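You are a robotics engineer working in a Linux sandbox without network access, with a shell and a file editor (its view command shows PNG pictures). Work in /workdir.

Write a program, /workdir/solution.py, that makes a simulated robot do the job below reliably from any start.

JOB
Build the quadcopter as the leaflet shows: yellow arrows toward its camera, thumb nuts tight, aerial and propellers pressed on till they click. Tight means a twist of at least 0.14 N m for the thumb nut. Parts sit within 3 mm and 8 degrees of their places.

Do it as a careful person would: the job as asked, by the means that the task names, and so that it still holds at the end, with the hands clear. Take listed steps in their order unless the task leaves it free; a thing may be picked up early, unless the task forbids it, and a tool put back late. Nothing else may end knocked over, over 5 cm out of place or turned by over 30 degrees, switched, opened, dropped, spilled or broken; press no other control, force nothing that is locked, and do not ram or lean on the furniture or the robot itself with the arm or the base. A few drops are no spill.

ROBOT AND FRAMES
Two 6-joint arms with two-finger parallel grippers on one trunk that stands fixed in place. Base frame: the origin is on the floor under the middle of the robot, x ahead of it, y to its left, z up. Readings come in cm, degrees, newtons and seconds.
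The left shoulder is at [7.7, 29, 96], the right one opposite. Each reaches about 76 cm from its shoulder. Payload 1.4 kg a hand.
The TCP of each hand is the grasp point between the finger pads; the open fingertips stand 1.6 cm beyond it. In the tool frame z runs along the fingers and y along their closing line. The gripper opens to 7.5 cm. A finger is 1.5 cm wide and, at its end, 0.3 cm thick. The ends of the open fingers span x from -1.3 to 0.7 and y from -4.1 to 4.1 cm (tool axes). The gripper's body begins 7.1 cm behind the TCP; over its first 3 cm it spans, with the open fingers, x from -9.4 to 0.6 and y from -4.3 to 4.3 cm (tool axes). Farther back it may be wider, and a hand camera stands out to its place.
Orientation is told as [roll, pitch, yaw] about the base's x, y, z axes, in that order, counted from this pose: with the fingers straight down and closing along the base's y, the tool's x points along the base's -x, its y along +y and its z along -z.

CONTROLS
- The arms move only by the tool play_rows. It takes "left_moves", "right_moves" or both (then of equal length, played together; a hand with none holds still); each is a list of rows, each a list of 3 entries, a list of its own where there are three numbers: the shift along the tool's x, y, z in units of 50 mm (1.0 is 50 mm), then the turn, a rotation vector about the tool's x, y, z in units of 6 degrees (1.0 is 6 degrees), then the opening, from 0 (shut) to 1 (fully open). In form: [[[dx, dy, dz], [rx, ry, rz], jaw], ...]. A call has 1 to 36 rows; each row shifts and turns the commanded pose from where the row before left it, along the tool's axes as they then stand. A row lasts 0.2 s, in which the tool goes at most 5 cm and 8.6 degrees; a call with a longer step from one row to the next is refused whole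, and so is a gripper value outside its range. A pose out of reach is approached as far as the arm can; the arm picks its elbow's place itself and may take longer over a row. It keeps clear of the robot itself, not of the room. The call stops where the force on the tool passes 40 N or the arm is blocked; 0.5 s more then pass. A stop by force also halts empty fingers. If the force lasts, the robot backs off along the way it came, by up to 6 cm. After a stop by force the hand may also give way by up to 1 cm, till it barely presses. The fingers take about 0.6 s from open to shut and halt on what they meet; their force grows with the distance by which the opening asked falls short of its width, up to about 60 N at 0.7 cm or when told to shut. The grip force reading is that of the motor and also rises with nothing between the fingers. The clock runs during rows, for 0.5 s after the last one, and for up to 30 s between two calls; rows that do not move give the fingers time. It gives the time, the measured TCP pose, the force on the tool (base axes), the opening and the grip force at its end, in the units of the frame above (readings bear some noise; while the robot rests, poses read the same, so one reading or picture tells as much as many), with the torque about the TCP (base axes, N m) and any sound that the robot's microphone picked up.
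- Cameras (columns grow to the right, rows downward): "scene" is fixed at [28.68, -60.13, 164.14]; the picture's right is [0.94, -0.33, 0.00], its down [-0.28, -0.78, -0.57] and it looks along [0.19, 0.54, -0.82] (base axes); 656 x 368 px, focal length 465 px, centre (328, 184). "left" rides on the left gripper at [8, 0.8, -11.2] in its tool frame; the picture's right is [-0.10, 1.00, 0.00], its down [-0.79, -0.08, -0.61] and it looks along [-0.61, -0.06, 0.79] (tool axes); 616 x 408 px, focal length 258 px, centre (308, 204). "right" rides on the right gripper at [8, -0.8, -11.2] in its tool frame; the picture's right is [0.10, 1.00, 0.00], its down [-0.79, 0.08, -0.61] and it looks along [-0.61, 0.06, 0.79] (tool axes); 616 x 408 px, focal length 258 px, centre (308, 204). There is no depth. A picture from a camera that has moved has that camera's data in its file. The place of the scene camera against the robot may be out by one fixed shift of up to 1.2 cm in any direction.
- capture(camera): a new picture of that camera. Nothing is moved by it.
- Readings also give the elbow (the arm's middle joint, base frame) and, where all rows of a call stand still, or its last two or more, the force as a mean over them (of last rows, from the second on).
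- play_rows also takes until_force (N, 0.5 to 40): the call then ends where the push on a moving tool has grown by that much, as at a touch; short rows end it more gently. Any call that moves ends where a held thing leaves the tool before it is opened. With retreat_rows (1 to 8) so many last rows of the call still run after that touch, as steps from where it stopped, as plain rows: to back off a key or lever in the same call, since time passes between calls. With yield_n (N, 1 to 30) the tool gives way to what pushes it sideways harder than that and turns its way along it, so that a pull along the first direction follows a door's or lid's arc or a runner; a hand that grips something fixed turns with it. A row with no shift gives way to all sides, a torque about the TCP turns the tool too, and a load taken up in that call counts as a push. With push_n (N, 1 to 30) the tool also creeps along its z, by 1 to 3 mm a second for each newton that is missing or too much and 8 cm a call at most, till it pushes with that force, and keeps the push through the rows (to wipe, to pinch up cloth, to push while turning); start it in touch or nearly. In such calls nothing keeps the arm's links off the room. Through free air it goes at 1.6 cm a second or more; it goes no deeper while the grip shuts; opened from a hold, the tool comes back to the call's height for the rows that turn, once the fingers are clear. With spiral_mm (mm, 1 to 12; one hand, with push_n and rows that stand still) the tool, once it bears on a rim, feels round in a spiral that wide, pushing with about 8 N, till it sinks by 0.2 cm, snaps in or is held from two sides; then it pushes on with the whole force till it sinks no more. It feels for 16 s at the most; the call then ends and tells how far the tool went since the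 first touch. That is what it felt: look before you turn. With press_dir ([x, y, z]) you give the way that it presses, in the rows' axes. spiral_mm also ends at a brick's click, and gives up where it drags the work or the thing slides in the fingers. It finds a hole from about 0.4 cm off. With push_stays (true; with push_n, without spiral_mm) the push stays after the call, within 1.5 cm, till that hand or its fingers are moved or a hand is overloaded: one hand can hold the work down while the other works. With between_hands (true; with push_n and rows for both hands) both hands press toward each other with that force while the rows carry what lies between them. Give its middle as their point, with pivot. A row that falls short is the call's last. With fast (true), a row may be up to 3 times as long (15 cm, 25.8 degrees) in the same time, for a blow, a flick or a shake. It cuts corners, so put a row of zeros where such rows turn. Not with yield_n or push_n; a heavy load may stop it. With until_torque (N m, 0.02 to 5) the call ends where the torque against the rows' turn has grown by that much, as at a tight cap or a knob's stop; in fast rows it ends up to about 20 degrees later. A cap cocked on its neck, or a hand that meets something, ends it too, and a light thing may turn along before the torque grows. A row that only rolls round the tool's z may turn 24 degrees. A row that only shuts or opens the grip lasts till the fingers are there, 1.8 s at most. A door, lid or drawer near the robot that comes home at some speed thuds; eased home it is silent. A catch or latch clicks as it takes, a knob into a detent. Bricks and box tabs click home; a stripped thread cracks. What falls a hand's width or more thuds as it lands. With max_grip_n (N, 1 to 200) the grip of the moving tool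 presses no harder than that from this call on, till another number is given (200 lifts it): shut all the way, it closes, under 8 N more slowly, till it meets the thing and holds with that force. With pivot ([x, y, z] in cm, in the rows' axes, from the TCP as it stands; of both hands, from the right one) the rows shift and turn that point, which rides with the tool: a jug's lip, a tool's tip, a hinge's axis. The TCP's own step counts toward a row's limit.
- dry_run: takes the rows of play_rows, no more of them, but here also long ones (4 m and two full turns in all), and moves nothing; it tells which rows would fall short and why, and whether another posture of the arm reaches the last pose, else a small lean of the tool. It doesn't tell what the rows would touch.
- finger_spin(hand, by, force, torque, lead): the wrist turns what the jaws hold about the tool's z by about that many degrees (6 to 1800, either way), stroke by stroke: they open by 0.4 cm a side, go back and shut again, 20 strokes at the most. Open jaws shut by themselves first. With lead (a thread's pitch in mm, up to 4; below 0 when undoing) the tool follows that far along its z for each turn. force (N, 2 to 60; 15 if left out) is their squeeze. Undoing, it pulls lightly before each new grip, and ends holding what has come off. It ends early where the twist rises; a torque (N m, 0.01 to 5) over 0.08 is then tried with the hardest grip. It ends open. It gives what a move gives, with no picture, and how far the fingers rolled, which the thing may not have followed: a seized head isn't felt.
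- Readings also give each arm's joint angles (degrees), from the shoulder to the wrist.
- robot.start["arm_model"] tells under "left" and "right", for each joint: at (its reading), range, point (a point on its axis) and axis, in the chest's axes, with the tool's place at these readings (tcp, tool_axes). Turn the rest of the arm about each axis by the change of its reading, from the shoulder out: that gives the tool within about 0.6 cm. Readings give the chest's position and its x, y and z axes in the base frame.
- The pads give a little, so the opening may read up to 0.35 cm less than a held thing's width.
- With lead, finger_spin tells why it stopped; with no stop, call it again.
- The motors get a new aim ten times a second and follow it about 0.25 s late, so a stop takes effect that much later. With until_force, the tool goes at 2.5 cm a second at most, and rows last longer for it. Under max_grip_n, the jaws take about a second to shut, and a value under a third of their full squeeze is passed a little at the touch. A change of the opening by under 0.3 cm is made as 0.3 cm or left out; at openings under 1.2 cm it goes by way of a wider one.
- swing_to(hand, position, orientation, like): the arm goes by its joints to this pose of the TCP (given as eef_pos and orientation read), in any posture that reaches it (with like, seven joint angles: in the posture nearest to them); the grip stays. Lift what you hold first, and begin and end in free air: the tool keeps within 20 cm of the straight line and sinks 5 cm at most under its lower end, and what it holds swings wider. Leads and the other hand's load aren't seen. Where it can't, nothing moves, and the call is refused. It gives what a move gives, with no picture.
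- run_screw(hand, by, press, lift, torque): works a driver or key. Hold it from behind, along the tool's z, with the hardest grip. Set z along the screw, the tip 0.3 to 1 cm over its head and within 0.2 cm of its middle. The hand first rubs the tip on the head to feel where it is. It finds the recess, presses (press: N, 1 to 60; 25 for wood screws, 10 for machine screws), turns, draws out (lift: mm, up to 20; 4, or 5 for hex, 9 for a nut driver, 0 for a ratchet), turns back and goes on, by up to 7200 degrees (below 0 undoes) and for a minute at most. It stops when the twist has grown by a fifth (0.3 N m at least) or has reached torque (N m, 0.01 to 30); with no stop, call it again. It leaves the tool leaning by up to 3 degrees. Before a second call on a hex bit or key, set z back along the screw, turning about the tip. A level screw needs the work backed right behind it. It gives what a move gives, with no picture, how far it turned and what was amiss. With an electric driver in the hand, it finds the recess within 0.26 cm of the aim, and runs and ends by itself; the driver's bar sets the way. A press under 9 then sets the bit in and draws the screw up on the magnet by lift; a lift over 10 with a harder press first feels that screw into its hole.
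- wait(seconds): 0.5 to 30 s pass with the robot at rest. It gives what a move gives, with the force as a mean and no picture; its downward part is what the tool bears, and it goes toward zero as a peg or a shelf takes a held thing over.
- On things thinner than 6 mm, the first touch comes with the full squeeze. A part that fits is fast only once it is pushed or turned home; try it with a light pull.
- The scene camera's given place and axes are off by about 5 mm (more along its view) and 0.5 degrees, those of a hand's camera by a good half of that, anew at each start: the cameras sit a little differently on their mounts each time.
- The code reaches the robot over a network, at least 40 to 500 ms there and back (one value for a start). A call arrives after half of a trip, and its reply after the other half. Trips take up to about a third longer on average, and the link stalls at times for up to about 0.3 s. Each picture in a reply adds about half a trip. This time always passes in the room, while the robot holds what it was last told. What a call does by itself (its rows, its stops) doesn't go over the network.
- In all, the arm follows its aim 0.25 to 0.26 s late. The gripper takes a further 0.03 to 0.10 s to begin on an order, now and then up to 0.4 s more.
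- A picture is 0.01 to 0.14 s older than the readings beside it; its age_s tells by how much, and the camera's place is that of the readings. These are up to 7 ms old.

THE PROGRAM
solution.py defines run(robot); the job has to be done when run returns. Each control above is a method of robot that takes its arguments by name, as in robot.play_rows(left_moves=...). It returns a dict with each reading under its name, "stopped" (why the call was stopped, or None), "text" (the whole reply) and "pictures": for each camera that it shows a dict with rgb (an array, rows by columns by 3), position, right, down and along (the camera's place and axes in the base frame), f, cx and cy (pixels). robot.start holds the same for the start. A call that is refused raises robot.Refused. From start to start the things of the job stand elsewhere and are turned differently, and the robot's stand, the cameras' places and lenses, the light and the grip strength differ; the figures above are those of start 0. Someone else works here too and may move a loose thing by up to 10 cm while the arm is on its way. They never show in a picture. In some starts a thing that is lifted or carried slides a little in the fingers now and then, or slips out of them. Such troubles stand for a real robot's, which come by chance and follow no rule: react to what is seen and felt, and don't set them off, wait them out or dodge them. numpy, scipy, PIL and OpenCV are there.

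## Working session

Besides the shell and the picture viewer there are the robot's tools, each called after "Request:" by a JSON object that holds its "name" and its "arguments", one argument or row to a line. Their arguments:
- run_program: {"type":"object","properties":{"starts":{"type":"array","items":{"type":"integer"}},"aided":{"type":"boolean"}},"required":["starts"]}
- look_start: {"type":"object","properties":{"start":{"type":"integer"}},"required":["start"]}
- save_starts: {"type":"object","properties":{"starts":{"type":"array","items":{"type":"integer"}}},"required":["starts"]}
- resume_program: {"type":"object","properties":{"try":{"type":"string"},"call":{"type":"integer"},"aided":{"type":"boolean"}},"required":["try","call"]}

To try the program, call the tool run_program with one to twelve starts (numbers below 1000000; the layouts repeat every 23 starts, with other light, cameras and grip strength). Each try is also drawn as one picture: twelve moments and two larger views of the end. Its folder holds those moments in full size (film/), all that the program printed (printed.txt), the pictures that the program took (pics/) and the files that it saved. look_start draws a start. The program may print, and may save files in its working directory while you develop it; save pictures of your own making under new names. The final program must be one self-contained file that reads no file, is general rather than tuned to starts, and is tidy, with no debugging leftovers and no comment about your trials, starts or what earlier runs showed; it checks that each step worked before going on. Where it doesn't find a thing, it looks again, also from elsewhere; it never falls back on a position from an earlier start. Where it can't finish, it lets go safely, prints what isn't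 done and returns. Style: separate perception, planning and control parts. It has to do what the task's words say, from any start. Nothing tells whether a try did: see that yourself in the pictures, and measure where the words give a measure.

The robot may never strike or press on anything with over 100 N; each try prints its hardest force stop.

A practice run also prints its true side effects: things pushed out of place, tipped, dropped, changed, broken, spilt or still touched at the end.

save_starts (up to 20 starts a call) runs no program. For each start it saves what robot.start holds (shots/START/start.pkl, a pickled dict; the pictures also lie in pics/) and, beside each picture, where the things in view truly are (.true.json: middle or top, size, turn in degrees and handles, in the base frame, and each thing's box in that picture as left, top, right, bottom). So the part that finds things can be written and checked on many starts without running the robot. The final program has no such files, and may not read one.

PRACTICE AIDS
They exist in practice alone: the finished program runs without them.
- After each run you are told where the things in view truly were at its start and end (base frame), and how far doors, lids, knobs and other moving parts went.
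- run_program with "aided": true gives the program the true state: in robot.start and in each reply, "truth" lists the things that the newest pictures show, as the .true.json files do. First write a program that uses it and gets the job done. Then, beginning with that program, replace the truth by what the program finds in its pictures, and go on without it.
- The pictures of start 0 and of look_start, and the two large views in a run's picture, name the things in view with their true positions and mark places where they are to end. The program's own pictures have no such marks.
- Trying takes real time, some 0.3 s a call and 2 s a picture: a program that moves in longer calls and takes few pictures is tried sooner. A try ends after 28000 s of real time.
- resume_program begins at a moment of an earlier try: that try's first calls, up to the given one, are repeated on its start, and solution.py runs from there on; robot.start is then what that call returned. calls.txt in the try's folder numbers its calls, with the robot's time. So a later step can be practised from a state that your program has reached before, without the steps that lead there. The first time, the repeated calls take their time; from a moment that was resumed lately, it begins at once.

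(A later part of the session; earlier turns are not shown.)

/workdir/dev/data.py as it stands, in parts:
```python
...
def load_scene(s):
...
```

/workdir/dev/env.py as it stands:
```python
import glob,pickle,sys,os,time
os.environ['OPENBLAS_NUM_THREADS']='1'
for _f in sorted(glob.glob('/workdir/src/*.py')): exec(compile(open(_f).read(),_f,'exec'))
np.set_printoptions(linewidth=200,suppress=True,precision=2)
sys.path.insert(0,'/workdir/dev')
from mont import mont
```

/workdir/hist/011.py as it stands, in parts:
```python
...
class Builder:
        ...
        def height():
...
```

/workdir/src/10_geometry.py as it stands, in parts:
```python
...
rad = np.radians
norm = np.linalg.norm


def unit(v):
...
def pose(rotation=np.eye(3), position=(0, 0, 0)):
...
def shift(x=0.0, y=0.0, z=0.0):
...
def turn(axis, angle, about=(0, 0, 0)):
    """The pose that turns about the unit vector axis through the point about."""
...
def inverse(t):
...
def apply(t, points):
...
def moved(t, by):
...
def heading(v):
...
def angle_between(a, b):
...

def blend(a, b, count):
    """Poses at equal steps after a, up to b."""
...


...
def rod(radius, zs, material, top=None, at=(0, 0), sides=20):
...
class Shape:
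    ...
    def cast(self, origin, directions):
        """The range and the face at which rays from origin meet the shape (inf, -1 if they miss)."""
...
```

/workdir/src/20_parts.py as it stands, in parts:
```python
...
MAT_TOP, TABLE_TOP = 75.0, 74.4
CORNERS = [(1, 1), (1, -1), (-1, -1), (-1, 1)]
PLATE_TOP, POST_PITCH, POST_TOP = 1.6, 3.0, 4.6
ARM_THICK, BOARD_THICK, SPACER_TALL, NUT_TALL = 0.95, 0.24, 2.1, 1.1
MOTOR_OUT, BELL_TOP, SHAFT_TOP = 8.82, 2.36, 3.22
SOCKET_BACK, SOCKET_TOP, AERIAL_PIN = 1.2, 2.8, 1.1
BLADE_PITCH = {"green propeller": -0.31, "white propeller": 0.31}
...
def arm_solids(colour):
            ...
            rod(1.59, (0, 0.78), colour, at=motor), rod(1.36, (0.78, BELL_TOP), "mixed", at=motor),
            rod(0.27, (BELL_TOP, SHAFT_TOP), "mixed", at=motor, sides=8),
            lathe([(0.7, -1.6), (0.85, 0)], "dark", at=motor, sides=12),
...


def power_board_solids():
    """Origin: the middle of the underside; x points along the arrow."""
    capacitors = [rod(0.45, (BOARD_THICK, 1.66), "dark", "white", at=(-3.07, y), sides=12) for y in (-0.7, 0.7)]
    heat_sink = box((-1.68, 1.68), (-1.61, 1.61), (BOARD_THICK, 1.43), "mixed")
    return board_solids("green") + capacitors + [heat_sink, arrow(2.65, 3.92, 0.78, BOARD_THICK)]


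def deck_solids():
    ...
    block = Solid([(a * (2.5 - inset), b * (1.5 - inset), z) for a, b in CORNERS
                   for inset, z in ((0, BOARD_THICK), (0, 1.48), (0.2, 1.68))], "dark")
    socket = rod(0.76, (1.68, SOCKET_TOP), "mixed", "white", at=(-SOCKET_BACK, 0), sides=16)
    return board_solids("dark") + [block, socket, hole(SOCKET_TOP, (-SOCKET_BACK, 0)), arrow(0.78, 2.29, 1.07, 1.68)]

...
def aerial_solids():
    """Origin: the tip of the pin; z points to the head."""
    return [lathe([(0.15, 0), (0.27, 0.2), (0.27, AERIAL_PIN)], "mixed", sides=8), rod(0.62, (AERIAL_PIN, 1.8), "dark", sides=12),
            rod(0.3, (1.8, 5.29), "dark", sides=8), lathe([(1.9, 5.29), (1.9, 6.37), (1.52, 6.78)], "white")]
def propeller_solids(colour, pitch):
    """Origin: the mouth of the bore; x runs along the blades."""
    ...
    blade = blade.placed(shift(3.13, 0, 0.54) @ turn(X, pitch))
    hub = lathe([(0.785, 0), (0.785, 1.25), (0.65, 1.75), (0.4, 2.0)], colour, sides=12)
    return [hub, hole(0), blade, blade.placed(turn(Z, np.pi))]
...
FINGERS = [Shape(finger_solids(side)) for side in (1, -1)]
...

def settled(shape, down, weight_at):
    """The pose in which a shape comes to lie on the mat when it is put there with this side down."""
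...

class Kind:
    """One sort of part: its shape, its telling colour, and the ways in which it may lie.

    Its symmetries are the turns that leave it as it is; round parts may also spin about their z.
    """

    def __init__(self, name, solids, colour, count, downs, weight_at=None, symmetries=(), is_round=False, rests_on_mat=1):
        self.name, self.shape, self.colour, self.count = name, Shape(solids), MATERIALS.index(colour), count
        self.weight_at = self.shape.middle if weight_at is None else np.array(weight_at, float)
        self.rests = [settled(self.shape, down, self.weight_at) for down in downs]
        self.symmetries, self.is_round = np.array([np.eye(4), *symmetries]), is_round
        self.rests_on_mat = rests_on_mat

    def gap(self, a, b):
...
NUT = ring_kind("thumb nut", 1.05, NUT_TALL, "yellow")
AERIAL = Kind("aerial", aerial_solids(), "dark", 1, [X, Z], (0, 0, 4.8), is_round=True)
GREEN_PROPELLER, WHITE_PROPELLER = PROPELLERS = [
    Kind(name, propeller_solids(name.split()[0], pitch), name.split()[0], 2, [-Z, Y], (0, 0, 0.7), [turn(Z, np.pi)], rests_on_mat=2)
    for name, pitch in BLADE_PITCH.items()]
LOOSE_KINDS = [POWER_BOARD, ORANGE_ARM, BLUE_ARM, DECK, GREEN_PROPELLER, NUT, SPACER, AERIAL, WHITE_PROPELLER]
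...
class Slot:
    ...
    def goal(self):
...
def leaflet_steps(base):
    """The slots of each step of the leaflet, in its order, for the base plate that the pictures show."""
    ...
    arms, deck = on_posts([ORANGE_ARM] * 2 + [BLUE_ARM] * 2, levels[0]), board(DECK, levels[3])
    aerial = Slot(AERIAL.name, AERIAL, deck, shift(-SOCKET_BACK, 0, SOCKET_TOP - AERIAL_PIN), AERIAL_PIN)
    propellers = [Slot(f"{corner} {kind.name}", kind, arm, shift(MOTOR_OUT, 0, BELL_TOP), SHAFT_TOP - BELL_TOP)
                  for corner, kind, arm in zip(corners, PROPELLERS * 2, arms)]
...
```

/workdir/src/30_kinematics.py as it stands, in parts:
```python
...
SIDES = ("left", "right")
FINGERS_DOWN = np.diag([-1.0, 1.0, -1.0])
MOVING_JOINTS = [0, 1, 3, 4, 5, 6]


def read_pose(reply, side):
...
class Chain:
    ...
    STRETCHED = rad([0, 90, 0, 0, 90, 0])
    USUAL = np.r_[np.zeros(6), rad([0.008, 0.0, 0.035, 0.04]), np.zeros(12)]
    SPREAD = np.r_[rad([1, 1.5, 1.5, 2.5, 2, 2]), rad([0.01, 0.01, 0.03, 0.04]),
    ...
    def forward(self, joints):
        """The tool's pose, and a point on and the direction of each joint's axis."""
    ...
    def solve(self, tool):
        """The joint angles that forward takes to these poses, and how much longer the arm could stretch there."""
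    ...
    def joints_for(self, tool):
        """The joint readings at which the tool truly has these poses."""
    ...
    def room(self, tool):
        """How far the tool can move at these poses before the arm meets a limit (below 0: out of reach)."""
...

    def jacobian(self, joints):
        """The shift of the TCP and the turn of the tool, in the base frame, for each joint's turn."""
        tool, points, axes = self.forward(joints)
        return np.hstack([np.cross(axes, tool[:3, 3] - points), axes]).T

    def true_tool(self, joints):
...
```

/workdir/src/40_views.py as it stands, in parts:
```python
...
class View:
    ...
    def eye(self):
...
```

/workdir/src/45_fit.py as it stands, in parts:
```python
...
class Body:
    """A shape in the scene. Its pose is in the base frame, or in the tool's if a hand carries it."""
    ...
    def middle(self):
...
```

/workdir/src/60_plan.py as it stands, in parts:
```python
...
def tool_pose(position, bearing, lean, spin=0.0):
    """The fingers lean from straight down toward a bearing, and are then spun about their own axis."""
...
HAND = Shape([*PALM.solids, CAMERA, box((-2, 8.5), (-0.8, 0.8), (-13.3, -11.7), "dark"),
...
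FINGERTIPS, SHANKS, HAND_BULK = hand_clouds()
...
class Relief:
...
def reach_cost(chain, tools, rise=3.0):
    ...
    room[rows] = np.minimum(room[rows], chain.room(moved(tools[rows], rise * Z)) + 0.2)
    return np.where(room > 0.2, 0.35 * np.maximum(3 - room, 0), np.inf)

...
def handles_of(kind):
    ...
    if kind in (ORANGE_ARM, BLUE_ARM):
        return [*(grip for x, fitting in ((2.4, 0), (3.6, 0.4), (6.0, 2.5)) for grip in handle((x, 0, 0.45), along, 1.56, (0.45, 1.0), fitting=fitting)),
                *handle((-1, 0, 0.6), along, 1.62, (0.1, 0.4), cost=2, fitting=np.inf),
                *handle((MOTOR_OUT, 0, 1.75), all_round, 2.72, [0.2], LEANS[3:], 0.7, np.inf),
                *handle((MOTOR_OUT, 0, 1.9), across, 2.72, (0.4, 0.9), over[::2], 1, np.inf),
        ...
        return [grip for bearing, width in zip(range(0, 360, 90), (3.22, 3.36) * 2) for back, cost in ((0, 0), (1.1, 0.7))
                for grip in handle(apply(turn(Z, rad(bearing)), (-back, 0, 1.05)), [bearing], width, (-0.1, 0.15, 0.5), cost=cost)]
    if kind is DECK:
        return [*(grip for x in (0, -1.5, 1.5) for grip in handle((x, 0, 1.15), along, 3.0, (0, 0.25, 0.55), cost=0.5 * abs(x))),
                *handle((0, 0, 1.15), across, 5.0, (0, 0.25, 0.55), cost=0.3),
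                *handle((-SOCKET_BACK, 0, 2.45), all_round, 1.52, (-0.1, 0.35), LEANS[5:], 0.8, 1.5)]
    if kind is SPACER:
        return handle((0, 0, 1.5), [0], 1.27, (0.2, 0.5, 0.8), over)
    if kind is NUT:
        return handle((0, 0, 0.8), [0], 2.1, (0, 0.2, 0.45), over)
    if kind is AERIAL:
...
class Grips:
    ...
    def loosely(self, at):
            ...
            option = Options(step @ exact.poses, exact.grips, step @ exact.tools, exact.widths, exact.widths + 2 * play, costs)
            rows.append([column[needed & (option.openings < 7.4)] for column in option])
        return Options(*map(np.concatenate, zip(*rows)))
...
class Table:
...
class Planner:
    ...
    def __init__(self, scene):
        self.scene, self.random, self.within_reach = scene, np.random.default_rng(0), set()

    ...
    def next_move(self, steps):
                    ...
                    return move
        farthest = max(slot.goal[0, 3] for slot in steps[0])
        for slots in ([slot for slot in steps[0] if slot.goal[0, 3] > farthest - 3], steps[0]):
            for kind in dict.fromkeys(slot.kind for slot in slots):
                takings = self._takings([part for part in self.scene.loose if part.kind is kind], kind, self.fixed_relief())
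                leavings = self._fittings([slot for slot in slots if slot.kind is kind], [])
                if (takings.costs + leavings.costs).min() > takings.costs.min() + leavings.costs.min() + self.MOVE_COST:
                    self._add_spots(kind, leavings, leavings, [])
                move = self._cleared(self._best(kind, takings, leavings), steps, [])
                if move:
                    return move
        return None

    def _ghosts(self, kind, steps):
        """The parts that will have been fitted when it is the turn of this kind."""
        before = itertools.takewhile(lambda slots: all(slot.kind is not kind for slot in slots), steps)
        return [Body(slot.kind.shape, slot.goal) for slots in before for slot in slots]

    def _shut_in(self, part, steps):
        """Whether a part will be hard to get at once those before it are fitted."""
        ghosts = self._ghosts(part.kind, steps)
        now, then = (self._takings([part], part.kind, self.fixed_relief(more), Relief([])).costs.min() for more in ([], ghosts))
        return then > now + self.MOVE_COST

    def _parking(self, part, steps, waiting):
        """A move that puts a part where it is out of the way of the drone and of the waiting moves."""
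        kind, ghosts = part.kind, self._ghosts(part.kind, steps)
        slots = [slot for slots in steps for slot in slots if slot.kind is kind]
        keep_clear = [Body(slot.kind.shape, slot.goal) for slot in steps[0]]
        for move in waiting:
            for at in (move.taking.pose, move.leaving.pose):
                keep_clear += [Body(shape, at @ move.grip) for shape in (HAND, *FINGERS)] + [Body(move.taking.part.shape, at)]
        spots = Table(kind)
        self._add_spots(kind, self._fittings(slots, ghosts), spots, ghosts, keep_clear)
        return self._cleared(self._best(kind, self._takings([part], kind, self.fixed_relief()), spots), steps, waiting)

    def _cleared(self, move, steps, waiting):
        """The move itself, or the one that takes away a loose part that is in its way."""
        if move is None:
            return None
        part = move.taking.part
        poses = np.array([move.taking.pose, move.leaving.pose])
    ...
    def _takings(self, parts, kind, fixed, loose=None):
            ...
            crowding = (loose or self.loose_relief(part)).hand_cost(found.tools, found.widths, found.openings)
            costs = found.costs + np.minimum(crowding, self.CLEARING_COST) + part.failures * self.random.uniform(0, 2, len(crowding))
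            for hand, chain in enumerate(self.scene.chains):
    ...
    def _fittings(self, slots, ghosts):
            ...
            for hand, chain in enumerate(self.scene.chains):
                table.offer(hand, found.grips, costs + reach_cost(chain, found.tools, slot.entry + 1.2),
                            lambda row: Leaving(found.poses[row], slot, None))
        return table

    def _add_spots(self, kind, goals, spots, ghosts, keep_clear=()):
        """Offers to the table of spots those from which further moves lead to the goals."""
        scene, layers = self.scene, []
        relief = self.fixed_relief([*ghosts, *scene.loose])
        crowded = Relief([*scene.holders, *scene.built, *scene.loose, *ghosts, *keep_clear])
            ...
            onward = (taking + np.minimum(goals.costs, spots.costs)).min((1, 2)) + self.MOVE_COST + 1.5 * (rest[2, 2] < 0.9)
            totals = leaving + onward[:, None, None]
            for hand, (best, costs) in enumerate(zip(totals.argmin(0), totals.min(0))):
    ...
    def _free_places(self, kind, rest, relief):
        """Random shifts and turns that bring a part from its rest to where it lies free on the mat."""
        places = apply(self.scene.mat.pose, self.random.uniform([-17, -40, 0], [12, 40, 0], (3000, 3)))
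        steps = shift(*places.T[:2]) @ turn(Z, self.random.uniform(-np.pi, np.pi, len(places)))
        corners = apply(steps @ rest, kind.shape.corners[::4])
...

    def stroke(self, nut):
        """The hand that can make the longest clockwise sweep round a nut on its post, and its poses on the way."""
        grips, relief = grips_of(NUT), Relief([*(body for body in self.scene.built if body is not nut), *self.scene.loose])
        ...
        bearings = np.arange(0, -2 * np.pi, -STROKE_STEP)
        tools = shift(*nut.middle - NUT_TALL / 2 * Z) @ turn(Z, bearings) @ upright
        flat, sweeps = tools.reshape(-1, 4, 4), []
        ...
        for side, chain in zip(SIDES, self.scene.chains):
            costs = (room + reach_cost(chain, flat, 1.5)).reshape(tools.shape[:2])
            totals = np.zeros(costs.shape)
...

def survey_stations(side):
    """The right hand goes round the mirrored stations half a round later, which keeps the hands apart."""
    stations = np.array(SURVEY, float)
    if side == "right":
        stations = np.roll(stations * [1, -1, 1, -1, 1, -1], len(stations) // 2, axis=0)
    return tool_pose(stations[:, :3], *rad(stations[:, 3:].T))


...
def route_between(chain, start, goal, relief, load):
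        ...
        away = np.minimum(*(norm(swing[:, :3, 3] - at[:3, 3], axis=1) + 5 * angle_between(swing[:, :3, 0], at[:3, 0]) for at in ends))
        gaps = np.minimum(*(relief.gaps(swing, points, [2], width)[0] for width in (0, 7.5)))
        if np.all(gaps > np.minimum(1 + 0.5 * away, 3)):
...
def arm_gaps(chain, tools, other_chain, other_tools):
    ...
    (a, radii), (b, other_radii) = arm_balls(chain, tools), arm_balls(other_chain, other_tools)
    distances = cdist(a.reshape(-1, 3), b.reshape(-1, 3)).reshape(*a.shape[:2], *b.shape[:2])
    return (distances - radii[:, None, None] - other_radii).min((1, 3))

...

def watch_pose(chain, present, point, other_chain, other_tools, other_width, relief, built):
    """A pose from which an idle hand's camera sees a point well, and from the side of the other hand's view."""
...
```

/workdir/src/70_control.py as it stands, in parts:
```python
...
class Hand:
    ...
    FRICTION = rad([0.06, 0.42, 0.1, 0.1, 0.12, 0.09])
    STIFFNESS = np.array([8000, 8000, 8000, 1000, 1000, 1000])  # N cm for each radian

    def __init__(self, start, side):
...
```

```bash
cd /workdir; python3 - <<'E'
import re
def sub(path, pairs):
    s=open(path).read()
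    for a,b in pairs:
        assert s.count(a)==1,(path,a,s.count(a))
        s=s.replace(a,b)
    open(path,'w').write(s)
sub('src/20_parts.py',[
("ARM_THICK, BOARD_THICK, SPACER_TALL, NUT_TALL = 0.95, 0.24, 2.1, 1.1\nMOTOR_OUT, BELL_TOP, SHAFT_TOP = 8.82, 2.36, 3.22\nSOCKET_BACK, SOCKET_TOP, AERIAL_PIN = 1.2, 2.8, 1.1",
 "ARM_THICK, BOARD_THICK, SPACER_TALL, NUT_TALL, THREAD_PITCH = 1.0, 0.3, 2.2, 1.2, 0.08\nMOTOR_OUT, BELL_TOP, SHAFT_SEAT, SHAFT_TOP = 8.82, 2.38, 2.88, 3.7\nSOCKET_BACK, SOCKET_SEAT, SOCKET_TOP = 1.2, 1.9, 2.9"),
("rod(0.27, (BELL_TOP, SHAFT_TOP)","rod(0.25, (BELL_TOP, SHAFT_TOP)"),
("(BOARD_THICK, 1.66)","(BOARD_THICK, 1.71)"),("(BOARD_THICK, 1.43)","(BOARD_THICK, 1.49)"),
("(0, 1.48), (0.2, 1.68))","(0, 1.54), (0.2, 1.74))"),("rod(0.76, (1.68, SOCKET_TOP)","rod(0.76, (1.74, SOCKET_TOP)"),("1.07, 1.68)","1.07, 1.74)"),
("(0.27, AERIAL_PIN)], \"mixed\", sides=8), rod(0.62, (AERIAL_PIN, 1.8)","(0.27, 1.08)], \"mixed\", sides=8), rod(0.62, (1.08, 1.8)"),
("(0.65, 1.75), (0.4, 2.0)]","(0.65, 1.78), (0.38, 2.06)]"),
("shift(-SOCKET_BACK, 0, SOCKET_TOP - AERIAL_PIN), AERIAL_PIN)","shift(-SOCKET_BACK, 0, SOCKET_SEAT), SOCKET_TOP - SOCKET_SEAT)"),
("shift(MOTOR_OUT, 0, BELL_TOP), SHAFT_TOP - BELL_TOP)","shift(MOTOR_OUT, 0, SHAFT_SEAT), SHAFT_TOP - SHAFT_SEAT)"),
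("""    Its symmetries are the turns that leave it as it is; round parts may also spin about their z.
    \"\"\"

    def __init__(self, name, solids, colour, count, downs, weight_at=None, symmetries=(), is_round=False, rests_on_mat=1):""",
"""    Its symmetries are the turns that leave it as it is; round parts may also spin about their z.
    A part that clicks home is first tried with a push of so many newtons.
    \"\"\"

    def __init__(self, name, solids, colour, count, downs, weight_at=None, symmetries=(), is_round=False, rests_on_mat=1, push=0):"""),
("        self.rests_on_mat = rests_on_mat\n","        self.rests_on_mat, self.push = rests_on_mat, push\n"),
("(0, 0, 4.8), is_round=True)","(0, 0, 4.8), is_round=True, push=15)"),
("""    Kind(name, propeller_solids(name.split()[0], pitch), name.split()[0], 2, [-Z, Y], (0, 0, 0.7), [turn(Z, np.pi)], rests_on_mat=2)
    for name, pitch in BLADE_PITCH.items()]""",
"""    Kind(name, propeller_solids(name.split()[0], pitch), name.split()[0], 2, [-Z, Y], (0, 0, 0.7), [turn(Z, np.pi)],
         rests_on_mat=2, push=23) for name, pitch in BLADE_PITCH.items()]"""),
])
sub('src/30_kinematics.py',[
("""    USUAL = np.r_""","""    STIFFNESS = np.array([8000, 8000, 8000, 1000, 1000, 1000])  # N cm for each radian
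    USUAL = np.r_"""),
("""    def jacobian(self, joints):
        \"\"\"The shift of the TCP and the turn of the tool, in the base frame, for each joint's turn.\"\"\"
        tool, points, axes = self.forward(joints)
        return np.hstack([np.cross(axes, tool[:3, 3] - points), axes]).T
""","""    def lead(self, joints, point, aslant=False):
        \"\"\"How far the joints' commands must lead for a point in the tool's axes to press down with 1 N.

        Aslant, it also presses sideways, as far as that spares the soft joints.
        \"\"\"
        tool, points, axes = self.forward(joints)
        levers = tool[..., :3, 3] + (tool[..., :3, :3] @ np.asarray(point)[..., None])[..., 0]
        rates = np.cross(axes, levers[..., None, :] - points) / self.STIFFNESS[:, None]
        level, down = rates[..., :2], -rates[..., 2:]
        across = np.swapaxes(level, -1, -2)
        return (down - aslant * level @ np.linalg.solve(across @ level + 1.3e-4 * np.eye(2), across @ down))[..., 0]
"""),
])
sub('src/60_plan.py',[
("np.where(room > 0.2, 0.35 * np.maximum(3 - room, 0), np.inf)","np.where(room > 0.2, 0.3 * np.maximum(3.5 - room, 0) + np.maximum(1.5 - room, 0) ** 2, np.inf)\n\n\ndef push_cost(chain, kind, poses, tools):\n    \"\"\"How hard it is for the arm to press a part home with its tool at these poses.\"\"\"\n    joints = chain.joints_for(tools)\n    lead = kind.push * chain.lead(joints, (inverse(tools) @ poses)[:, :3, 3], kind in PROPELLERS)\n    beyond = np.maximum(chain.limits[:, 0] - joints - 1.3 * lead, joints + 1.3 * lead - chain.limits[:, 1])\n    return (np.abs(lead).max(1) / rad(8)) ** 2 + np.maximum(beyond, 0).sum(1) / rad(2)"),
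("1.56, (0.45, 1.0), fitting","1.56, (0.45, 0.7, 1.0), fitting"),
("all_round, 2.72, [0.2], LEANS[3:], 0.7, np.inf)","all_round, 2.72, [0.2], LEANS[3:], 0.7, 6)"),
("(-back, 0, 1.05)","(-back, 0, 1.1)"),("handle((x, 0, 1.15), along, 3.0","handle((x, 0, 1.2), along, 3.0"),("handle((0, 0, 1.15), across, 5.0","handle((0, 0, 1.2), across, 5.0"),
("handle((-SOCKET_BACK, 0, 2.45)","handle((-SOCKET_BACK, 0, 2.5)"),("handle((0, 0, 1.5), [0], 1.27","handle((0, 0, 1.55), [0], 1.27"),("handle((0, 0, 0.8), [0], 2.1","handle((0, 0, 0.85), [0], 2.1"),
("""                table.offer(hand, found.grips, costs + reach_cost(chain, found.tools, slot.entry + 1.2),
                            lambda row""","""                effort = reach_cost(chain, found.tools, slot.entry + 1.2) + push_cost(chain, kind, found.poses, found.tools)
                table.offer(hand, found.grips, costs + effort, lambda row"""),
])
E
cat > dev/dry.py <<'E'
exec(open('/workdir/dev/env.py').read());exec(open('/workdir/dev/data.py').read())
verbose='-v' in sys.argv
f=lambda T:'(%.0f,%.0f,%.1f) L%.0f b%.0f'%(*T[:3,3],np.degrees(np.arctan2(-T[2,0],-T[2,2])),np.degrees(heading(np.cross(T[:3,1],Z))))
def level(sc): sc.built[0].pose=shift(*sc.built[0].pose[:3,3])@turn(Z,heading(sc.built[0].pose[:3,0]))
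for s in [int(a) for a in sys.argv[1:] if a!='-v']:
    ch,V,sc=load_scene(s);del V;level(sc)
    pl=Planner(sc);t0=time.time();line=[];steps=leaflet_steps(sc.built[0]);N=0;worst=0
    while steps:
        slots=steps[0];n=0;name=slots[0].kind.name[-6:];extra=''
        while slots:
            t=time.time();m=pl.next_move(steps) if n<22 else None;n+=1;N+=1
            if m is None:
                sl=min(slots,key=lambda s:s.goal[0,3]);b=[b for b in sc.loose if b.kind is sl.kind];
                print('   fail',s,n,sl.name,[x.middle for x in b],'pick',[float(round(pl._takings([x],x.kind,pl.fixed_relief()).costs.min(),1)) for x in b],'goal',pl._fittings([sl],[]).costs.min())
                slots.remove(sl)
                b=b[0];sc.loose.remove(b);b.pose=sl.goal;sl.part=b;sc.built.append(b);continue
            part,L=m.taking.part,m.leaving
            if verbose:print('%-16s %-5s w%.1f %-28s -> %-28s %-28s cost %.1f  %.1fs'%(part.kind.name,m.side,m.width,f(m.taking.pose@m.grip),f(L.pose@m.grip),L.slot.name if L.slot else '',m.cost,time.time()-t))
            sc.loose.remove(part)
            if L.slot:
                slots.remove(L.slot);sc.built.append(part);part.pose=L.pose;L.slot.part=part;worst=max(worst,m.cost)
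                if part.kind is NUT: extra+=' %.0f'%(7.5*(len(pl.stroke(part)[1])-1))
                if part.kind.push:
                    c=ch[m.side];j=c.joints_for(L.pose@m.grip);ld=part.kind.push*c.lead(j,inverse(m.grip)[:3,3],part.kind in PROPELLERS)
                    extra+=' %.0f/%.0f'%(np.degrees(abs(ld).max()),norm(c.forward(j+ld)[0][:3,3]-c.forward(j)[0][:3,3]))
            else: sc.loose.append(Body(part.shape,L.rest,kind=part.kind))
        line.append(f'{name} {n}'+(f' ({extra[1:]})' if extra else ''));steps.pop(0)
    print(s,'%.0fs'%(time.time()-t0),N,' | '.join(line),'worst %.1f'%worst,flush=True)
E
(python3 dev/dry.py $(seq 0 2 22) > /tmp/dryA.txt 2>&1 &) ; (python3 dev/dry.py $(seq 1 2 22) > /tmp/dryB.txt 2>&1 &); sleep 120; cat /tmp/dryA.txt /tmp/dryB.txt
```

```text
0 24s 28 or arm 8 |  board 2 | spacer 4 | r deck 1 | mb nut 4 (45 45 105 105) | aerial 1 (10/11) | peller 8 (9/13 9/13 7/9 7/7) worst 7.4
2 23s 27 or arm 6 |  board 2 | spacer 4 | r deck 1 | mb nut 4 (45 45 105 105) | aerial 2 (9/11) | peller 8 (9/14 8/12 7/7 7/9) worst 8.3
4 21s 24 or arm 6 |  board 2 | spacer 4 | r deck 1 | mb nut 4 (45 45 105 105) | aerial 2 (6/10) | peller 5 (9/16 8/12 6/7 8/8) worst 12.8
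   fail 6 4 front left spacer [array([53.4 , 12.59, 75.64])] pick [1.5] goal 1.1
   fail 6 1 aerial [array([72.21, -2.91, 75.84])] pick [4.2] goal 1.6349448505442448
6 19s 24 or arm 6 |  board 1 | spacer 4 | r deck 1 | mb nut 4 (60 45 105 98) | aerial 1 | peller 7 (9/14 8/13 6/7 7/9) worst 10.3
8 18s 23 or arm 6 |  board 2 | spacer 4 | r deck 1 | mb nut 4 (45 38 98 98) | aerial 1 (12/14) | peller 5 (9/15 9/12 6/7 7/9) worst 11.2
1 21s 27 or arm 8 |  board 2 | spacer 4 | r deck 2 | mb nut 4 (45 45 105 105) | aerial 1 (11/12) | peller 6 (9/13 9/13 6/8 7/9) worst 9.4
3 23s 27 or arm 9 |  board 1 | spacer 4 | r deck 1 | mb nut 4 (45 45 105 105) | aerial 1 (11/13) | peller 7 (9/15 8/12 6/7 6/8) worst 12.0
5 22s 27 or arm 8 |  board 2 | spacer 4 | r deck 1 | mb nut 4 (45 45 98 98) | aerial 1 (8/10) | peller 7 (9/13 9/13 7/8 7/7) worst 8.8
   fail 7 1 controller deck [array([ 74.91, -30.25,  76.36])] pick [3.3] goal 1.1588450927734375
7 24s 25 or arm 6 |  board 1 | spacer 4 | r deck 1 | mb nut 4 (45 52 105 105) | aerial 2 (8/11) | peller 7 (9/13 9/13 7/8 7/8) worst 11.6
   fail 9 1 power board [array([ 76.59, -32.38,  75.65])] pick [12.7] goal 1.791333557243071
9 20s 24 or arm 6 |  board 1 | spacer 4 | r deck 1 | mb nut 5 (45 45 105 98) | aerial 1 (9/11) | peller 6 (9/13 9/13 7/9 7/10) worst 10.1
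```

```bash
cd /workdir; cat /tmp/dryA.txt /tmp/dryB.txt | sed 's/or arm/arm/; s/mb nut/nut/; s/r deck/deck/' | tail -n +7 | grep -vE "^(1|3|5|7|9|8) "; python3 dev/dry.py 1 -v | tail -14
```

```text
10 22s 24 arm 5 |  board 1 | spacer 4 | deck 2 | nut 4 (60 45 105 98) | aerial 2 (6/9) | peller 6 (8/12 9/14 6/8 6/7) worst 8.0
12 19s 22 arm 5 |  board 1 | spacer 4 | deck 1 | nut 4 (60 45 105 105) | aerial 1 (10/10) | peller 6 (8/12 9/14 8/9 8/13) worst 9.5
14 19s 25 arm 7 |  board 1 | spacer 4 | deck 1 | nut 4 (45 45 105 105) | aerial 1 (11/11) | peller 7 (9/13 9/13 7/8 7/7) worst 8.6
16 20s 25 arm 5 |  board 2 | spacer 4 | deck 2 | nut 4 (52 38 105 98) | aerial 2 (6/9) | peller 6 (8/12 9/14 6/8 5/6) worst 10.2
18 22s 27 arm 7 |  board 1 | spacer 4 | deck 2 | nut 4 (45 45 105 105) | aerial 1 (10/12) | peller 8 (9/14 9/13 6/8 7/8) worst 7.3
20 22s 24 arm 6 |  board 1 | spacer 4 | deck 1 | nut 4 (45 45 98 105) | aerial 2 (7/10) | peller 6 (8/12 9/14 8/9 9/12) worst 7.9
   fail 7 1 controlledeck [array([ 74.91, -30.25,  76.36])] pick [3.3] goal 1.1588450927734375
   fail 9 1 power board [array([ 76.59, -32.38,  75.65])] pick [12.7] goal 1.791333557243071
11 19s 28 arm 11 |  board 1 | spacer 4 | deck 2 | nut 4 (45 45 105 105) | aerial 1 (8/11) | peller 5 (9/13 9/13 7/8 8/12) worst 9.4
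13 20s 25 arm 6 |  board 2 | spacer 4 | deck 1 | nut 4 (52 45 105 105) | aerial 2 (7/10) | peller 6 (9/15 8/12 6/7 8/10) worst 9.0
15 23s 25 arm 6 |  board 2 | spacer 4 | deck 1 | nut 4 (60 45 105 105) | aerial 1 (6/9) | peller 7 (8/12 9/14 8/9 6/7) worst 10.2
17 20s 24 arm 5 |  board 1 | spacer 4 | deck 1 | nut 4 (60 45 98 98) | aerial 1 (8/9) | peller 8 (9/12 9/14 8/9 6/7) worst 7.7
19 22s 24 arm 5 |  board 1 | spacer 4 | deck 2 | nut 4 (60 45 105 105) | aerial 1 (6/9) | peller 7 (8/12 9/14 8/9 6/7) worst 7.2
21 22s 27 arm 8 |  board 1 | spacer 4 | deck 1 | nut 4 (30 30 90 90) | aerial 2 (9/11) | peller 7 (9/17 9/15 7/9 7/10) worst 9.2
controller deck  right w1.5 (72,-37,78.8) L47 b-19       -> (40,10,78.4) L55 b93                                      cost 12.7  0.3s
controller deck  left  w3.0 (40,13,77.1) L40 b-87        -> (54,-3,82.4) L40 b0          controller deck              cost 1.8  0.2s
thumb nut        right w2.1 (39,-2,77.1) L39 b-44        -> (57,-1,82.6) L40 b60         rear right thumb nut         cost 2.1  1.0s
thumb nut        right w2.1 (45,-16,77.0) L45 b81        -> (57,-7,82.5) L45 b75         rear left thumb nut          cost 2.6  0.7s
thumb nut        right w2.1 (42,-21,77.2) L19 b29        -> (52,-7,82.7) L20 b60         front left thumb nut         cost 1.2  0.6s
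thumb nut        left  w2.1 (44,-2,77.1) L25 b-38        -> (51,0,82.6) L25 b-45         front right thumb nut        cost 1.4  0.3s
aerial           left  w3.8 (68,34,77.7) L33 b-13        -> (56,-3,89.0) L-40 b90        aerial                       cost 9.4  0.4s
green propeller  right w2.0 (53,-20,77.1) L10 b-3        -> (39,-9,77.0) L10 b112                                     cost 15.9  1.8s
green propeller  left  w1.6 (37,-9,77.0) L-45 b-158      -> (63,7,82.2) L45 b-45         rear right green propeller   cost 8.0  0.3s
white propeller  right w1.6 (39,-38,77.4) L40 b-102      -> (63,-12,81.4) L40 b-15       rear left white propeller    cost 5.4  0.2s
green propeller  right w2.0 (59,-43,77.1) L-21 b-128     -> (42,-35,77.0) L-20 b-11                                   cost 16.9  1.6s
green propeller  right w1.6 (42,-34,77.2) L-35 b79       -> (45,-11,82.0) L55 b-45       front left green propeller   cost 8.1  1.7s
white propeller  right w1.6 (52,-31,77.2) L-43 b-106     -> (45,5,82.1) L50 b45          front right white propeller  cost 8.3  1.6s
1 24s 27 or arm 8 |  board 2 | spacer 4 | r deck 2 | mb nut 4 (45 45 105 105) | aerial 1 (11/12) | peller 6 (9/13 9/13 6/8 7/9) worst 9.4
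```

```bash
cd /workdir; cat > dev/sub.py <<'E'
def sub(path, pairs):
    path='/workdir/'+path;s=open(path).read()
    for a,b in pairs:
        assert s.count(a)==1,(path,a,s.count(a))
        s=s.replace(a,b)
    open(path,'w').write(s)
def between(path, a, b, new):
    """replaces from the start of a up to the start of b (b None: the end)"""
    path='/workdir/'+path;s=open(path).read();assert s.count(a)==1,(a,s.count(a));i=s.index(a);j=s.index(b,i) if b else len(s)
    open(path,'w').write(s[:i]+new+s[j:])
E
python3 - <<'E'
exec(open('/workdir/dev/sub.py').read())
P='src/60_plan.py'
between(P,"        farthest = max(slot.goal[0, 3]","    def _ghosts(",'''        farthest = max(slot.goal[0, 3] for slot in steps[0])
        for slots in ([slot for slot in steps[0] if slot.goal[0, 3] > farthest - 3], steps[0]):
            for kind in dict.fromkeys(slot.kind for slot in slots):
                parts = [part for part in self.scene.loose if part.kind is kind]
                takings = self._takings(parts, kind, self.fixed_relief())
                leavings = self._fittings([slot for slot in slots if slot.kind is kind], [])
                if (takings.costs + leavings.costs).min() > takings.costs.min() + leavings.costs.min() + self.MOVE_COST:
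                    self._add_spots(parts, leavings, leavings, [])
                move = self._cleared(self._best(kind, takings, leavings) or self._fetching(kind, takings), steps, [])
                if move:
                    return move
        return None

    def adapted(self, chain, held, width, leaving):
        """The way of leaving a part that has slid in the fingers: at its slot if that can still be done, else at a spot."""
        kind, slot = held.kind, leaving.slot
        if slot:
            spins = rad(np.arange(-180, 180, 7.5) if kind.is_round or kind in PROPELLERS else np.zeros(1))
            poses, widths = leaving.pose @ turn(Z, spins), np.full(len(spins), width)
            tools = poses @ inverse(held.pose)
            costs = self.fixed_relief(self.scene.loose).hand_cost(moved(tools, 0.15 * Z), widths, widths + 2 * Grips.LEAST_PLAY)
            costs += reach_cost(chain, tools, slot.entry + 0.5) + push_cost(chain, kind, poses, tools) + 2 * np.abs(spins)
            if costs.min() < 8:
                return Leaving(poses[costs.argmin()], slot, None)
        return self.any_spot(chain, kind, inverse(held.pose), width, leaving.pose)

    def any_spot(self, chain, kind, grip, width, at):
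        """A free and handy spot for a part that is now held so and at this pose; it is set as level as the hand allows."""
        twins = kind.rests[0] @ grips_of(kind).twins
        down = twins[np.argmax(twins[:, 2, :3] @ at[2, :3]), 2, :3]
        axis, tilt = unit(np.cross(at[:3, :3] @ down, Z) + 1e-6 * X), angle_between(down, at[2, :3])
        relief = self.fixed_relief(self.scene.loose)
        crowded, found = Relief([*self.scene.holders, *self.scene.built, *self.scene.loose]), []
        for share in (1, 0.75, 0.5, 0.25, 0):
            lying = laid(kind.shape, turn(axis, share * tilt) @ at)
            steps = self._free_places(kind, lying, crowded)[:800]
            fall = max(MAT_TOP + 0.3 - apply(lying @ grip, FINGERTIPS[:, :3] + FINGERTIPS[:, 3:] * Y * (width + 1))[:, 2].min(), 0)
            poses, widths = moved(steps @ lying, fall * Z), np.full(len(steps), width)
            costs = relief.hand_cost(poses @ grip, widths, widths + 2 * Grips.PLAY) + reach_cost(chain, poses @ grip)
            costs += 5 * (1 - share) * min(tilt, 1) + 4 * fall + 0.15 * np.abs(steps[:, 0, 3] - 45) + 0.03 * norm(poses[:, :3, 3] - at[:3, 3], axis=1)
            rest = settled(kind.shape, -lying[2, :3], kind.weight_at)
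            rest = laid(kind.shape, turn(unit(np.cross(lying[:3, :3] @ rest[2, :3], Z) + 1e-6 * X), angle_between(rest[2, :3], lying[2, :3])) @ lying)
            found += [(costs[row], Leaving(poses[row], None, steps[row] @ rest)) for row in np.argsort(costs)[:1] if np.isfinite(costs[row])]
        return min(found, key=lambda item: item[0])[1] if found else None

    def _fetching(self, kind, takings):
        """A move that brings a part to a handier spot, by whichever grip can take it up."""
        grips = grips_of(kind)
        for hand, grip in np.transpose(np.unravel_index(np.argsort(takings.costs, None)[:6], takings.costs.shape)):
            taking = takings.ways[hand, grip]
            leaving = taking and self.any_spot(self.scene.chains[hand], kind, grips.poses[grip], grips.widths[grip], taking.pose)
            if leaving:
                return Move(SIDES[hand], grips.poses[grip], grips.widths[grip], taking, leaving, takings.costs[hand, grip])
        return None

''')
sub(P,[
("""        self._add_spots(kind, self._fittings(slots, ghosts), spots, ghosts, keep_clear)""","""        self._add_spots([part], self._fittings(slots, ghosts), spots, ghosts, keep_clear)"""),
("""    def _add_spots(self, kind, goals, spots, ghosts, keep_clear=()):
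        \"\"\"Offers to the table of spots those from which further moves lead to the goals.\"\"\"
        scene, layers = self.scene, []
""","""    def _add_spots(self, parts, goals, spots, ghosts, keep_clear=()):
        \"\"\"Offers to the table of spots those from which further moves lead these parts to the goals.\"\"\"
        scene, kind, layers = self.scene, parts[0].kind, []
"""),
("""            totals = leaving + onward[:, None, None]""","""            carried = cdist(steps[:, :2, 3], [part.middle[:2] for part in parts]).min(1)
            totals = leaving + (onward + 0.025 * carried)[:, None, None]"""),
("uniform([-17, -40, 0], [12, 40, 0]","uniform([-16, -40, 0], [12, 40, 0]"),
("""            for kind in dict.fromkeys(slot.kind for slot in slots):
                parts = [part for part in self.scene.loose if part.kind is kind]
""","""            for kind in dict.fromkeys(slot.kind for slot in slots):
                parts = [part for part in self.scene.loose if part.kind is kind]
                if not parts:
                    continue
"""),
("""    def stroke(self, nut):
        \"\"\"The hand that can make the longest clockwise sweep round a nut on its post, and its poses on the way.\"\"\"""",
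"""    def stroke(self, nut, seat):
        \"\"\"The hand that can make the longest clockwise sweep round a nut at its seat, and its poses on the way.\"\"\""""),
("shift(*nut.middle - NUT_TALL / 2 * Z) @ turn(Z, bearings)","shift(*seat[:3, 3]) @ turn(Z, bearings)"),
("reach_cost(chain, flat, 1.5)","reach_cost(chain, flat, 2)"),
])
between(P,"def watch_pose(",None,'''def viewpoints(chain, point, distances, slopes, relief):
    """Random free poses from which a hand's camera sees a point within these distances and slopes, and its lines of sight."""
    count = 5000
    bearings = heading(point - chain.foot) + RANDOM.uniform(-1.3, 1.3, count)
    lenses = tool_pose((0, 0, 0), bearings, RANDOM.uniform(-0.2, 0.9, count), RANDOM.uniform(-1.5, 1.5, count)) @ chain.mount
    sights = (lenses[:, :3, :3] @ unit(RANDOM.uniform([-0.75, -0.5, 1], [0.75, -0.22, 1], (count, 3)))[..., None])[..., 0]
    lenses[:, :3, 3] = point - RANDOM.uniform(*distances, (count, 1)) * sights
    tools = lenses @ inverse(chain.mount)
    rows = np.flatnonzero((chain.room(tools) > 2) & (-sights[:, 2] > slopes[0]) & (-sights[:, 2] < slopes[1]))
    rows = rows[relief.gaps(tools[rows], np.vstack([FINGERTIPS, HAND_BULK]), [2], FULL_OPENING)[0] > 3]
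    return tools[rows], point - lenses[rows, :3, 3]


def watch_pose(chain, present, point, other_chain, other_tools, other_width, relief, built, margin):
    """A pose from which an idle hand's camera sees a point well, and from the side of the other hand's view."""
    tools, sights = viewpoints(chain, point, (15, 30), (0.2, 0.8), relief)
    rows = arm_gaps(chain, tools, other_chain, other_tools).min(1) > ARMS_APART + margin
    if not rows.any():
        return None
    tools, sights = tools[rows], sights[rows]
    sideways = unit(np.cross(point - (other_tools[0] @ other_chain.mount)[:3, 3], Z))
    merits = np.abs(unit(sights) @ sideways) + 0.3 * unit(sights)[:, 2] - norm(sights, axis=1) / 25 - norm(tools[:, :3, 3] - present[:3, 3], axis=1) / 150
    marks = np.array([(0.7 * a, 0.7 * b, z) for a, b in CORNERS for z in (0, 1)] + [(0, 0, 0.2)] * 4)
    eyes, towards = np.repeat(point - sights, len(marks), 0), (sights[:, None] + marks).reshape(-1, 3)
    hidden = np.zeros(len(eyes), bool)
    fingers = [Body(shape, other_tools[0] @ shift(y=side * other_width / 2)) for shape, side in zip(FINGERS, (1, -1))]
    for body in [Body(HAND, other_tools[0]), *fingers, *built]:
        hidden |= body.shape.cast(apply(inverse(body.pose), eyes), unit(towards) @ body.pose[:3, :3])[0] < norm(towards, axis=1) - 0.9
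    return tools[np.argmax(merits - 2 * hidden.reshape(len(tools), -1).mean(1))]


def round_of(chains, point, count, relief):
    """So many pairs of poses from which the hands see a point from sides as different as can be."""
    choices, seen, pairs = [viewpoints(chain, point, (22, 34), (0.45, 1), relief) for chain in chains], [], []
    for _ in range(count):
        pair = [aside_pose(chain) for chain in chains]
        for own in np.argsort([norm(chain.foot - point) for chain in chains]):
            tools, sights = choices[own]
            rows = np.flatnonzero(arm_gaps(chains[own], tools, chains[1 - own], pair[1 - own][None])[:, 0] > ARMS_APART + 5)
            if len(rows):
                novelty = cdist(unit(sights[rows]), seen).min(1) if seen else 0
                best = rows[np.argmax(novelty - norm(sights[rows], axis=1) / 40)]
                pair[own] = tools[best]
                seen.append(unit(sights[best]))
        pairs.append(pair)
    return pairs
''')
sub(P,[
("""def survey_stations(side):
    \"\"\"The right hand goes round the mirrored stations half a round later, which keeps the hands apart.\"\"\"
    stations = np.array(SURVEY, float)
    if side == "right":
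        stations = np.roll(stations * [1, -1, 1, -1, 1, -1], len(stations) // 2, axis=0)
    return tool_pose(stations[:, :3], *rad(stations[:, 3:].T))
""","""def survey_stations(relief, scatter):
    \"\"\"Pairs of poses; the right hand goes round the mirrored stations half a round later, which keeps the hands apart.\"\"\"
    left = np.array(SURVEY, float)
    stations = np.vstack([left, np.roll(left * [1, -1, 1, -1, 1, -1], len(left) // 2, axis=0)])
    stations += scatter * RANDOM.uniform([-3, -3, 0, -8, -5, -15], [0, 3, 0, 8, 5, 15], stations.shape)
    tools = tool_pose(stations[:, :3], *rad(stations[:, 3:].T))
    tools[:, 2, 3] += np.clip(3 - relief.gaps(tools, np.vstack([FINGERTIPS, HAND_BULK]), [2], FULL_OPENING)[0], 0, 6)
    return zip(*np.split(tools, 2))
"""),
("for width in (0, 7.5)","for width in (0, FULL_OPENING)"),
("self.scene, self.random, self.within_reach = scene, np.random.default_rng(0), set()","self.scene, self.within_reach = scene, set()"),
("part.failures * self.random.uniform","part.failures * RANDOM.uniform"),
("self.random.uniform([-16","RANDOM.uniform([-16"),("self.random.uniform(-np.pi","RANDOM.uniform(-np.pi"),
("""    distances = cdist(a.reshape(-1, 3), b.reshape(-1, 3)).reshape(*a.shape[:2], *b.shape[:2])
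    return (distances - radii[:, None, None] - other_radii).min((1, 3))""","""    distances = cdist(a.reshape(-1, 3), b.reshape(-1, 3)).reshape(*a.shape[:2], *b.shape[:2])
    return (distances - radii[:, None, None] - other_radii).min((1, 3))"""),
("(option.openings < 7.4)","(option.openings < FULL_OPENING)"),
])
sub('src/10_geometry.py',[("norm = np.linalg.norm\n","norm = np.linalg.norm\nRANDOM = np.random.default_rng(0)\n")])
sub('src/30_kinematics.py',[('MOVING_JOINTS = [0, 1, 3, 4, 5, 6]\n','MOVING_JOINTS = [0, 1, 3, 4, 5, 6]\nFULL_OPENING = 7.5\n')])
between('src/20_parts.py',"def settled(","class Kind",'''def laid(shape, at):
    """This pose, shifted so that the shape's middle is over the origin and its lowest point at the mat's height."""
    return moved(at, [*-apply(at, shape.middle)[:2], MAT_TOP - apply(at, shape.corners)[:, 2].min()])


def settled(shape, at, weight_at):
    """The pose into which a shape tips when it is let go on the mat at this one."""
    planes, down = ConvexHull(shape.corners).equations, -at[2, :3]
    for _ in range(8):
        down = planes[np.argmax(planes[:, :3] @ down / -(planes[:, :3] @ weight_at + planes[:, 3])), :3]
    return laid(shape, tipped(at, down))


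''')
sub('src/20_parts.py',[("[settled(self.shape, down, self.weight_at) for down in downs]","[settled(self.shape, tipped(np.eye(4), down), self.weight_at) for down in downs]")])
sub('src/10_geometry.py',[("def blend(a, b, count):",'''def tipped(at, down, share=1.0):
    """This pose, turned by this share of the shortest way to where its own direction down points down."""
    down = at[:3, :3] @ down
    return turn(unit(np.cross(down, -Z) + 1e-9 * X), share * angle_between(down, -Z)) @ at


def blend(a, b, count):''')])
sub(P,[
("""        down = twins[np.argmax(twins[:, 2, :3] @ at[2, :3]), 2, :3]
        axis, tilt = unit(np.cross(at[:3, :3] @ down, Z) + 1e-6 * X), angle_between(down, at[2, :3])
        relief = self.fixed_relief(self.scene.loose)
""","""        up = twins[np.argmax(twins[:, 2, :3] @ at[2, :3]), 2, :3]
        relief = self.fixed_relief(self.scene.loose)
"""),
("laid(kind.shape, turn(axis, share * tilt) @ at)","laid(kind.shape, tipped(at, -up, share))"),
("""            costs += 5 * (1 - share) * min(tilt, 1) + 4 * fall + 0.15 * np.abs(steps[:, 0, 3] - 45) + 0.03 * norm(poses[:, :3, 3] - at[:3, 3], axis=1)
            rest = settled(kind.shape, -lying[2, :3], kind.weight_at)
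            rest = laid(kind.shape, turn(unit(np.cross(lying[:3, :3] @ rest[2, :3], Z) + 1e-6 * X), angle_between(rest[2, :3], lying[2, :3])) @ lying)
""","""            costs += 0.15 * np.abs(steps[:, 0, 3] - 45) + 0.03 * norm(poses[:, :3, 3] - at[:3, 3], axis=1)
            costs += 5 * min(angle_between(up, lying[2, :3]), 1) + 4 * fall
            rest = settled(kind.shape, lying, kind.weight_at)
"""),
])
E
sed -i 's/pl.stroke(part)\[1\]/pl.stroke(part,L.pose)[1]/' dev/dry.py; python3 dev/dry.py 6 7 9 -v | grep -E "^[0-9]|fail|aerial|board|deck|spacer"
```

```text
power board      right w3.2 (64,-32,78.2) L30 b-1        -> (54,-8,80.1) L30 b-1         power board                  cost 1.8  0.1s
spacer           right w1.3 (51,-0,77.2) L25 b39         -> (58,-12,80.2) L25 b44        rear left spacer             cost 1.2  1.0s
spacer           right w1.3 (55,-0,77.1) L30 b50         -> (57,-6,80.1) L30 b14         rear right spacer            cost 1.2  0.7s
spacer           left  w1.3 (52,19,77.1) L34 b-89        -> (51,-5,80.1) L35 b-16        front right spacer           cost 1.4  0.4s
spacer           left  w1.3 (53,13,76.9) L15 b10         -> (44,7,77.1) L-30 b-150                                    cost 1.5  0.3s
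spacer           left  w1.3 (44,7,76.8) L-35 b-146       -> (51,-11,80.3) L55 b-1        front left spacer            cost 4.8  0.4s
controller deck  right w3.0 (71,-44,77.5) L49 b-15       -> (54,-8,82.2) L60 b-1         controller deck              cost 3.6  0.1s
aerial           right w3.8 (69,-3,77.4) L52 b-13        -> (42,10,77.3) L63 b-24                                     cost 4.2  0.3s
aerial           right w3.8 (44,9,77.4) L-38 b156        -> (56,-9,87.8) L35 b74         aerial                       cost 2.6  1.0s
6 21s 26 or arm 6 |  board 1 | spacer 5 | r deck 1 | mb nut 4 (60 45 105 98) | aerial 2 (7/9) | peller 7 (9/14 8/13 6/7 8/9) worst 10.3
power board      right w3.2 (59,-11,77.5) L35 b13        -> (55,2,80.2) L35 b0           power board                  cost 3.5  0.0s
spacer           left  w1.3 (41,5,77.0) L35 b-89         -> (58,6,80.1) L35 b-45         rear right spacer            cost 1.4  1.2s
spacer           left  w1.3 (45,-1,77.0) L40 b-74        -> (58,-0,80.0) L40 b-15        rear left spacer             cost 1.6  0.9s
spacer           left  w1.3 (35,17,77.2) L20 b26         -> (52,6,80.2) L20 b-45         front right spacer           cost 1.1  0.6s
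spacer           left  w1.3 (46,17,77.1) L30 b-114       -> (52,-0,80.1) L30 b-30        front left spacer            cost 1.2  0.3s
controller deck  right w5.0 (74,-30,77.1) L49 b-4        -> (42,4,77.3) L57 b-12                                      cost 3.3  0.3s
controller deck  right w3.0 (43,3,77.1) L40 b78          -> (55,2,82.4) L40 b0           controller deck              cost 1.8  0.2s
aerial           left  w1.5 (64,7,79.2) L41 b-25         -> (41,11,79.5) L9 b-44                                      cost 14.8  0.3s
aerial           left  w3.8 (41,11,77.4) L-38 b-136      -> (56,3,87.8) L35 b-15         aerial                       cost 2.5  0.9s
7 25s 26 or arm 6 |  board 1 | spacer 4 | r deck 2 | mb nut 4 (45 52 105 105) | aerial 2 (9/11) | peller 7 (9/13 9/13 7/8 8/11) worst 11.6
power board      right w3.2 (74,-31,77.0) L54 b-15       -> (49,15,77.6) L54 b55                                      cost 4.7  0.3s
power board      left  w3.2 (50,16,77.3) L30 b55         -> (56,2,80.1) L30 b0           power board                  cost 2.2  0.2s
spacer           left  w1.3 (42,14,77.1) L36 b15         -> (59,5,80.1) L35 b-30         rear right spacer            cost 1.4  1.4s
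spacer           right w1.3 (39,11,77.0) L40 b-17        -> (59,-1,80.0) L40 b45         rear left spacer             cost 1.6  1.1s
spacer           left  w1.3 (45,1,77.2) L25 b-124        -> (53,6,80.2) L25 b-60         front right spacer           cost 1.1  0.7s
spacer           left  w1.3 (57,13,77.1) L31 b-36        -> (53,-1,80.1) L30 b-15        front left spacer            cost 1.2  0.4s
controller deck  right w3.0 (60,-12,77.2) L40 b80        -> (56,2,82.4) L40 b0           controller deck              cost 2.3  0.1s
aerial           left  w3.8 (65,36,77.6) L-8 b102        -> (57,2,87.9) L65 b30          aerial                       cost 10.1  0.5s
9 27s 25 or arm 6 |  board 3 | spacer 4 | r deck 1 | mb nut 5 (45 45 98 98) | aerial 1 (9/11) | peller 5 (8/13 9/13 7/9 7/10) worst 10.3
```

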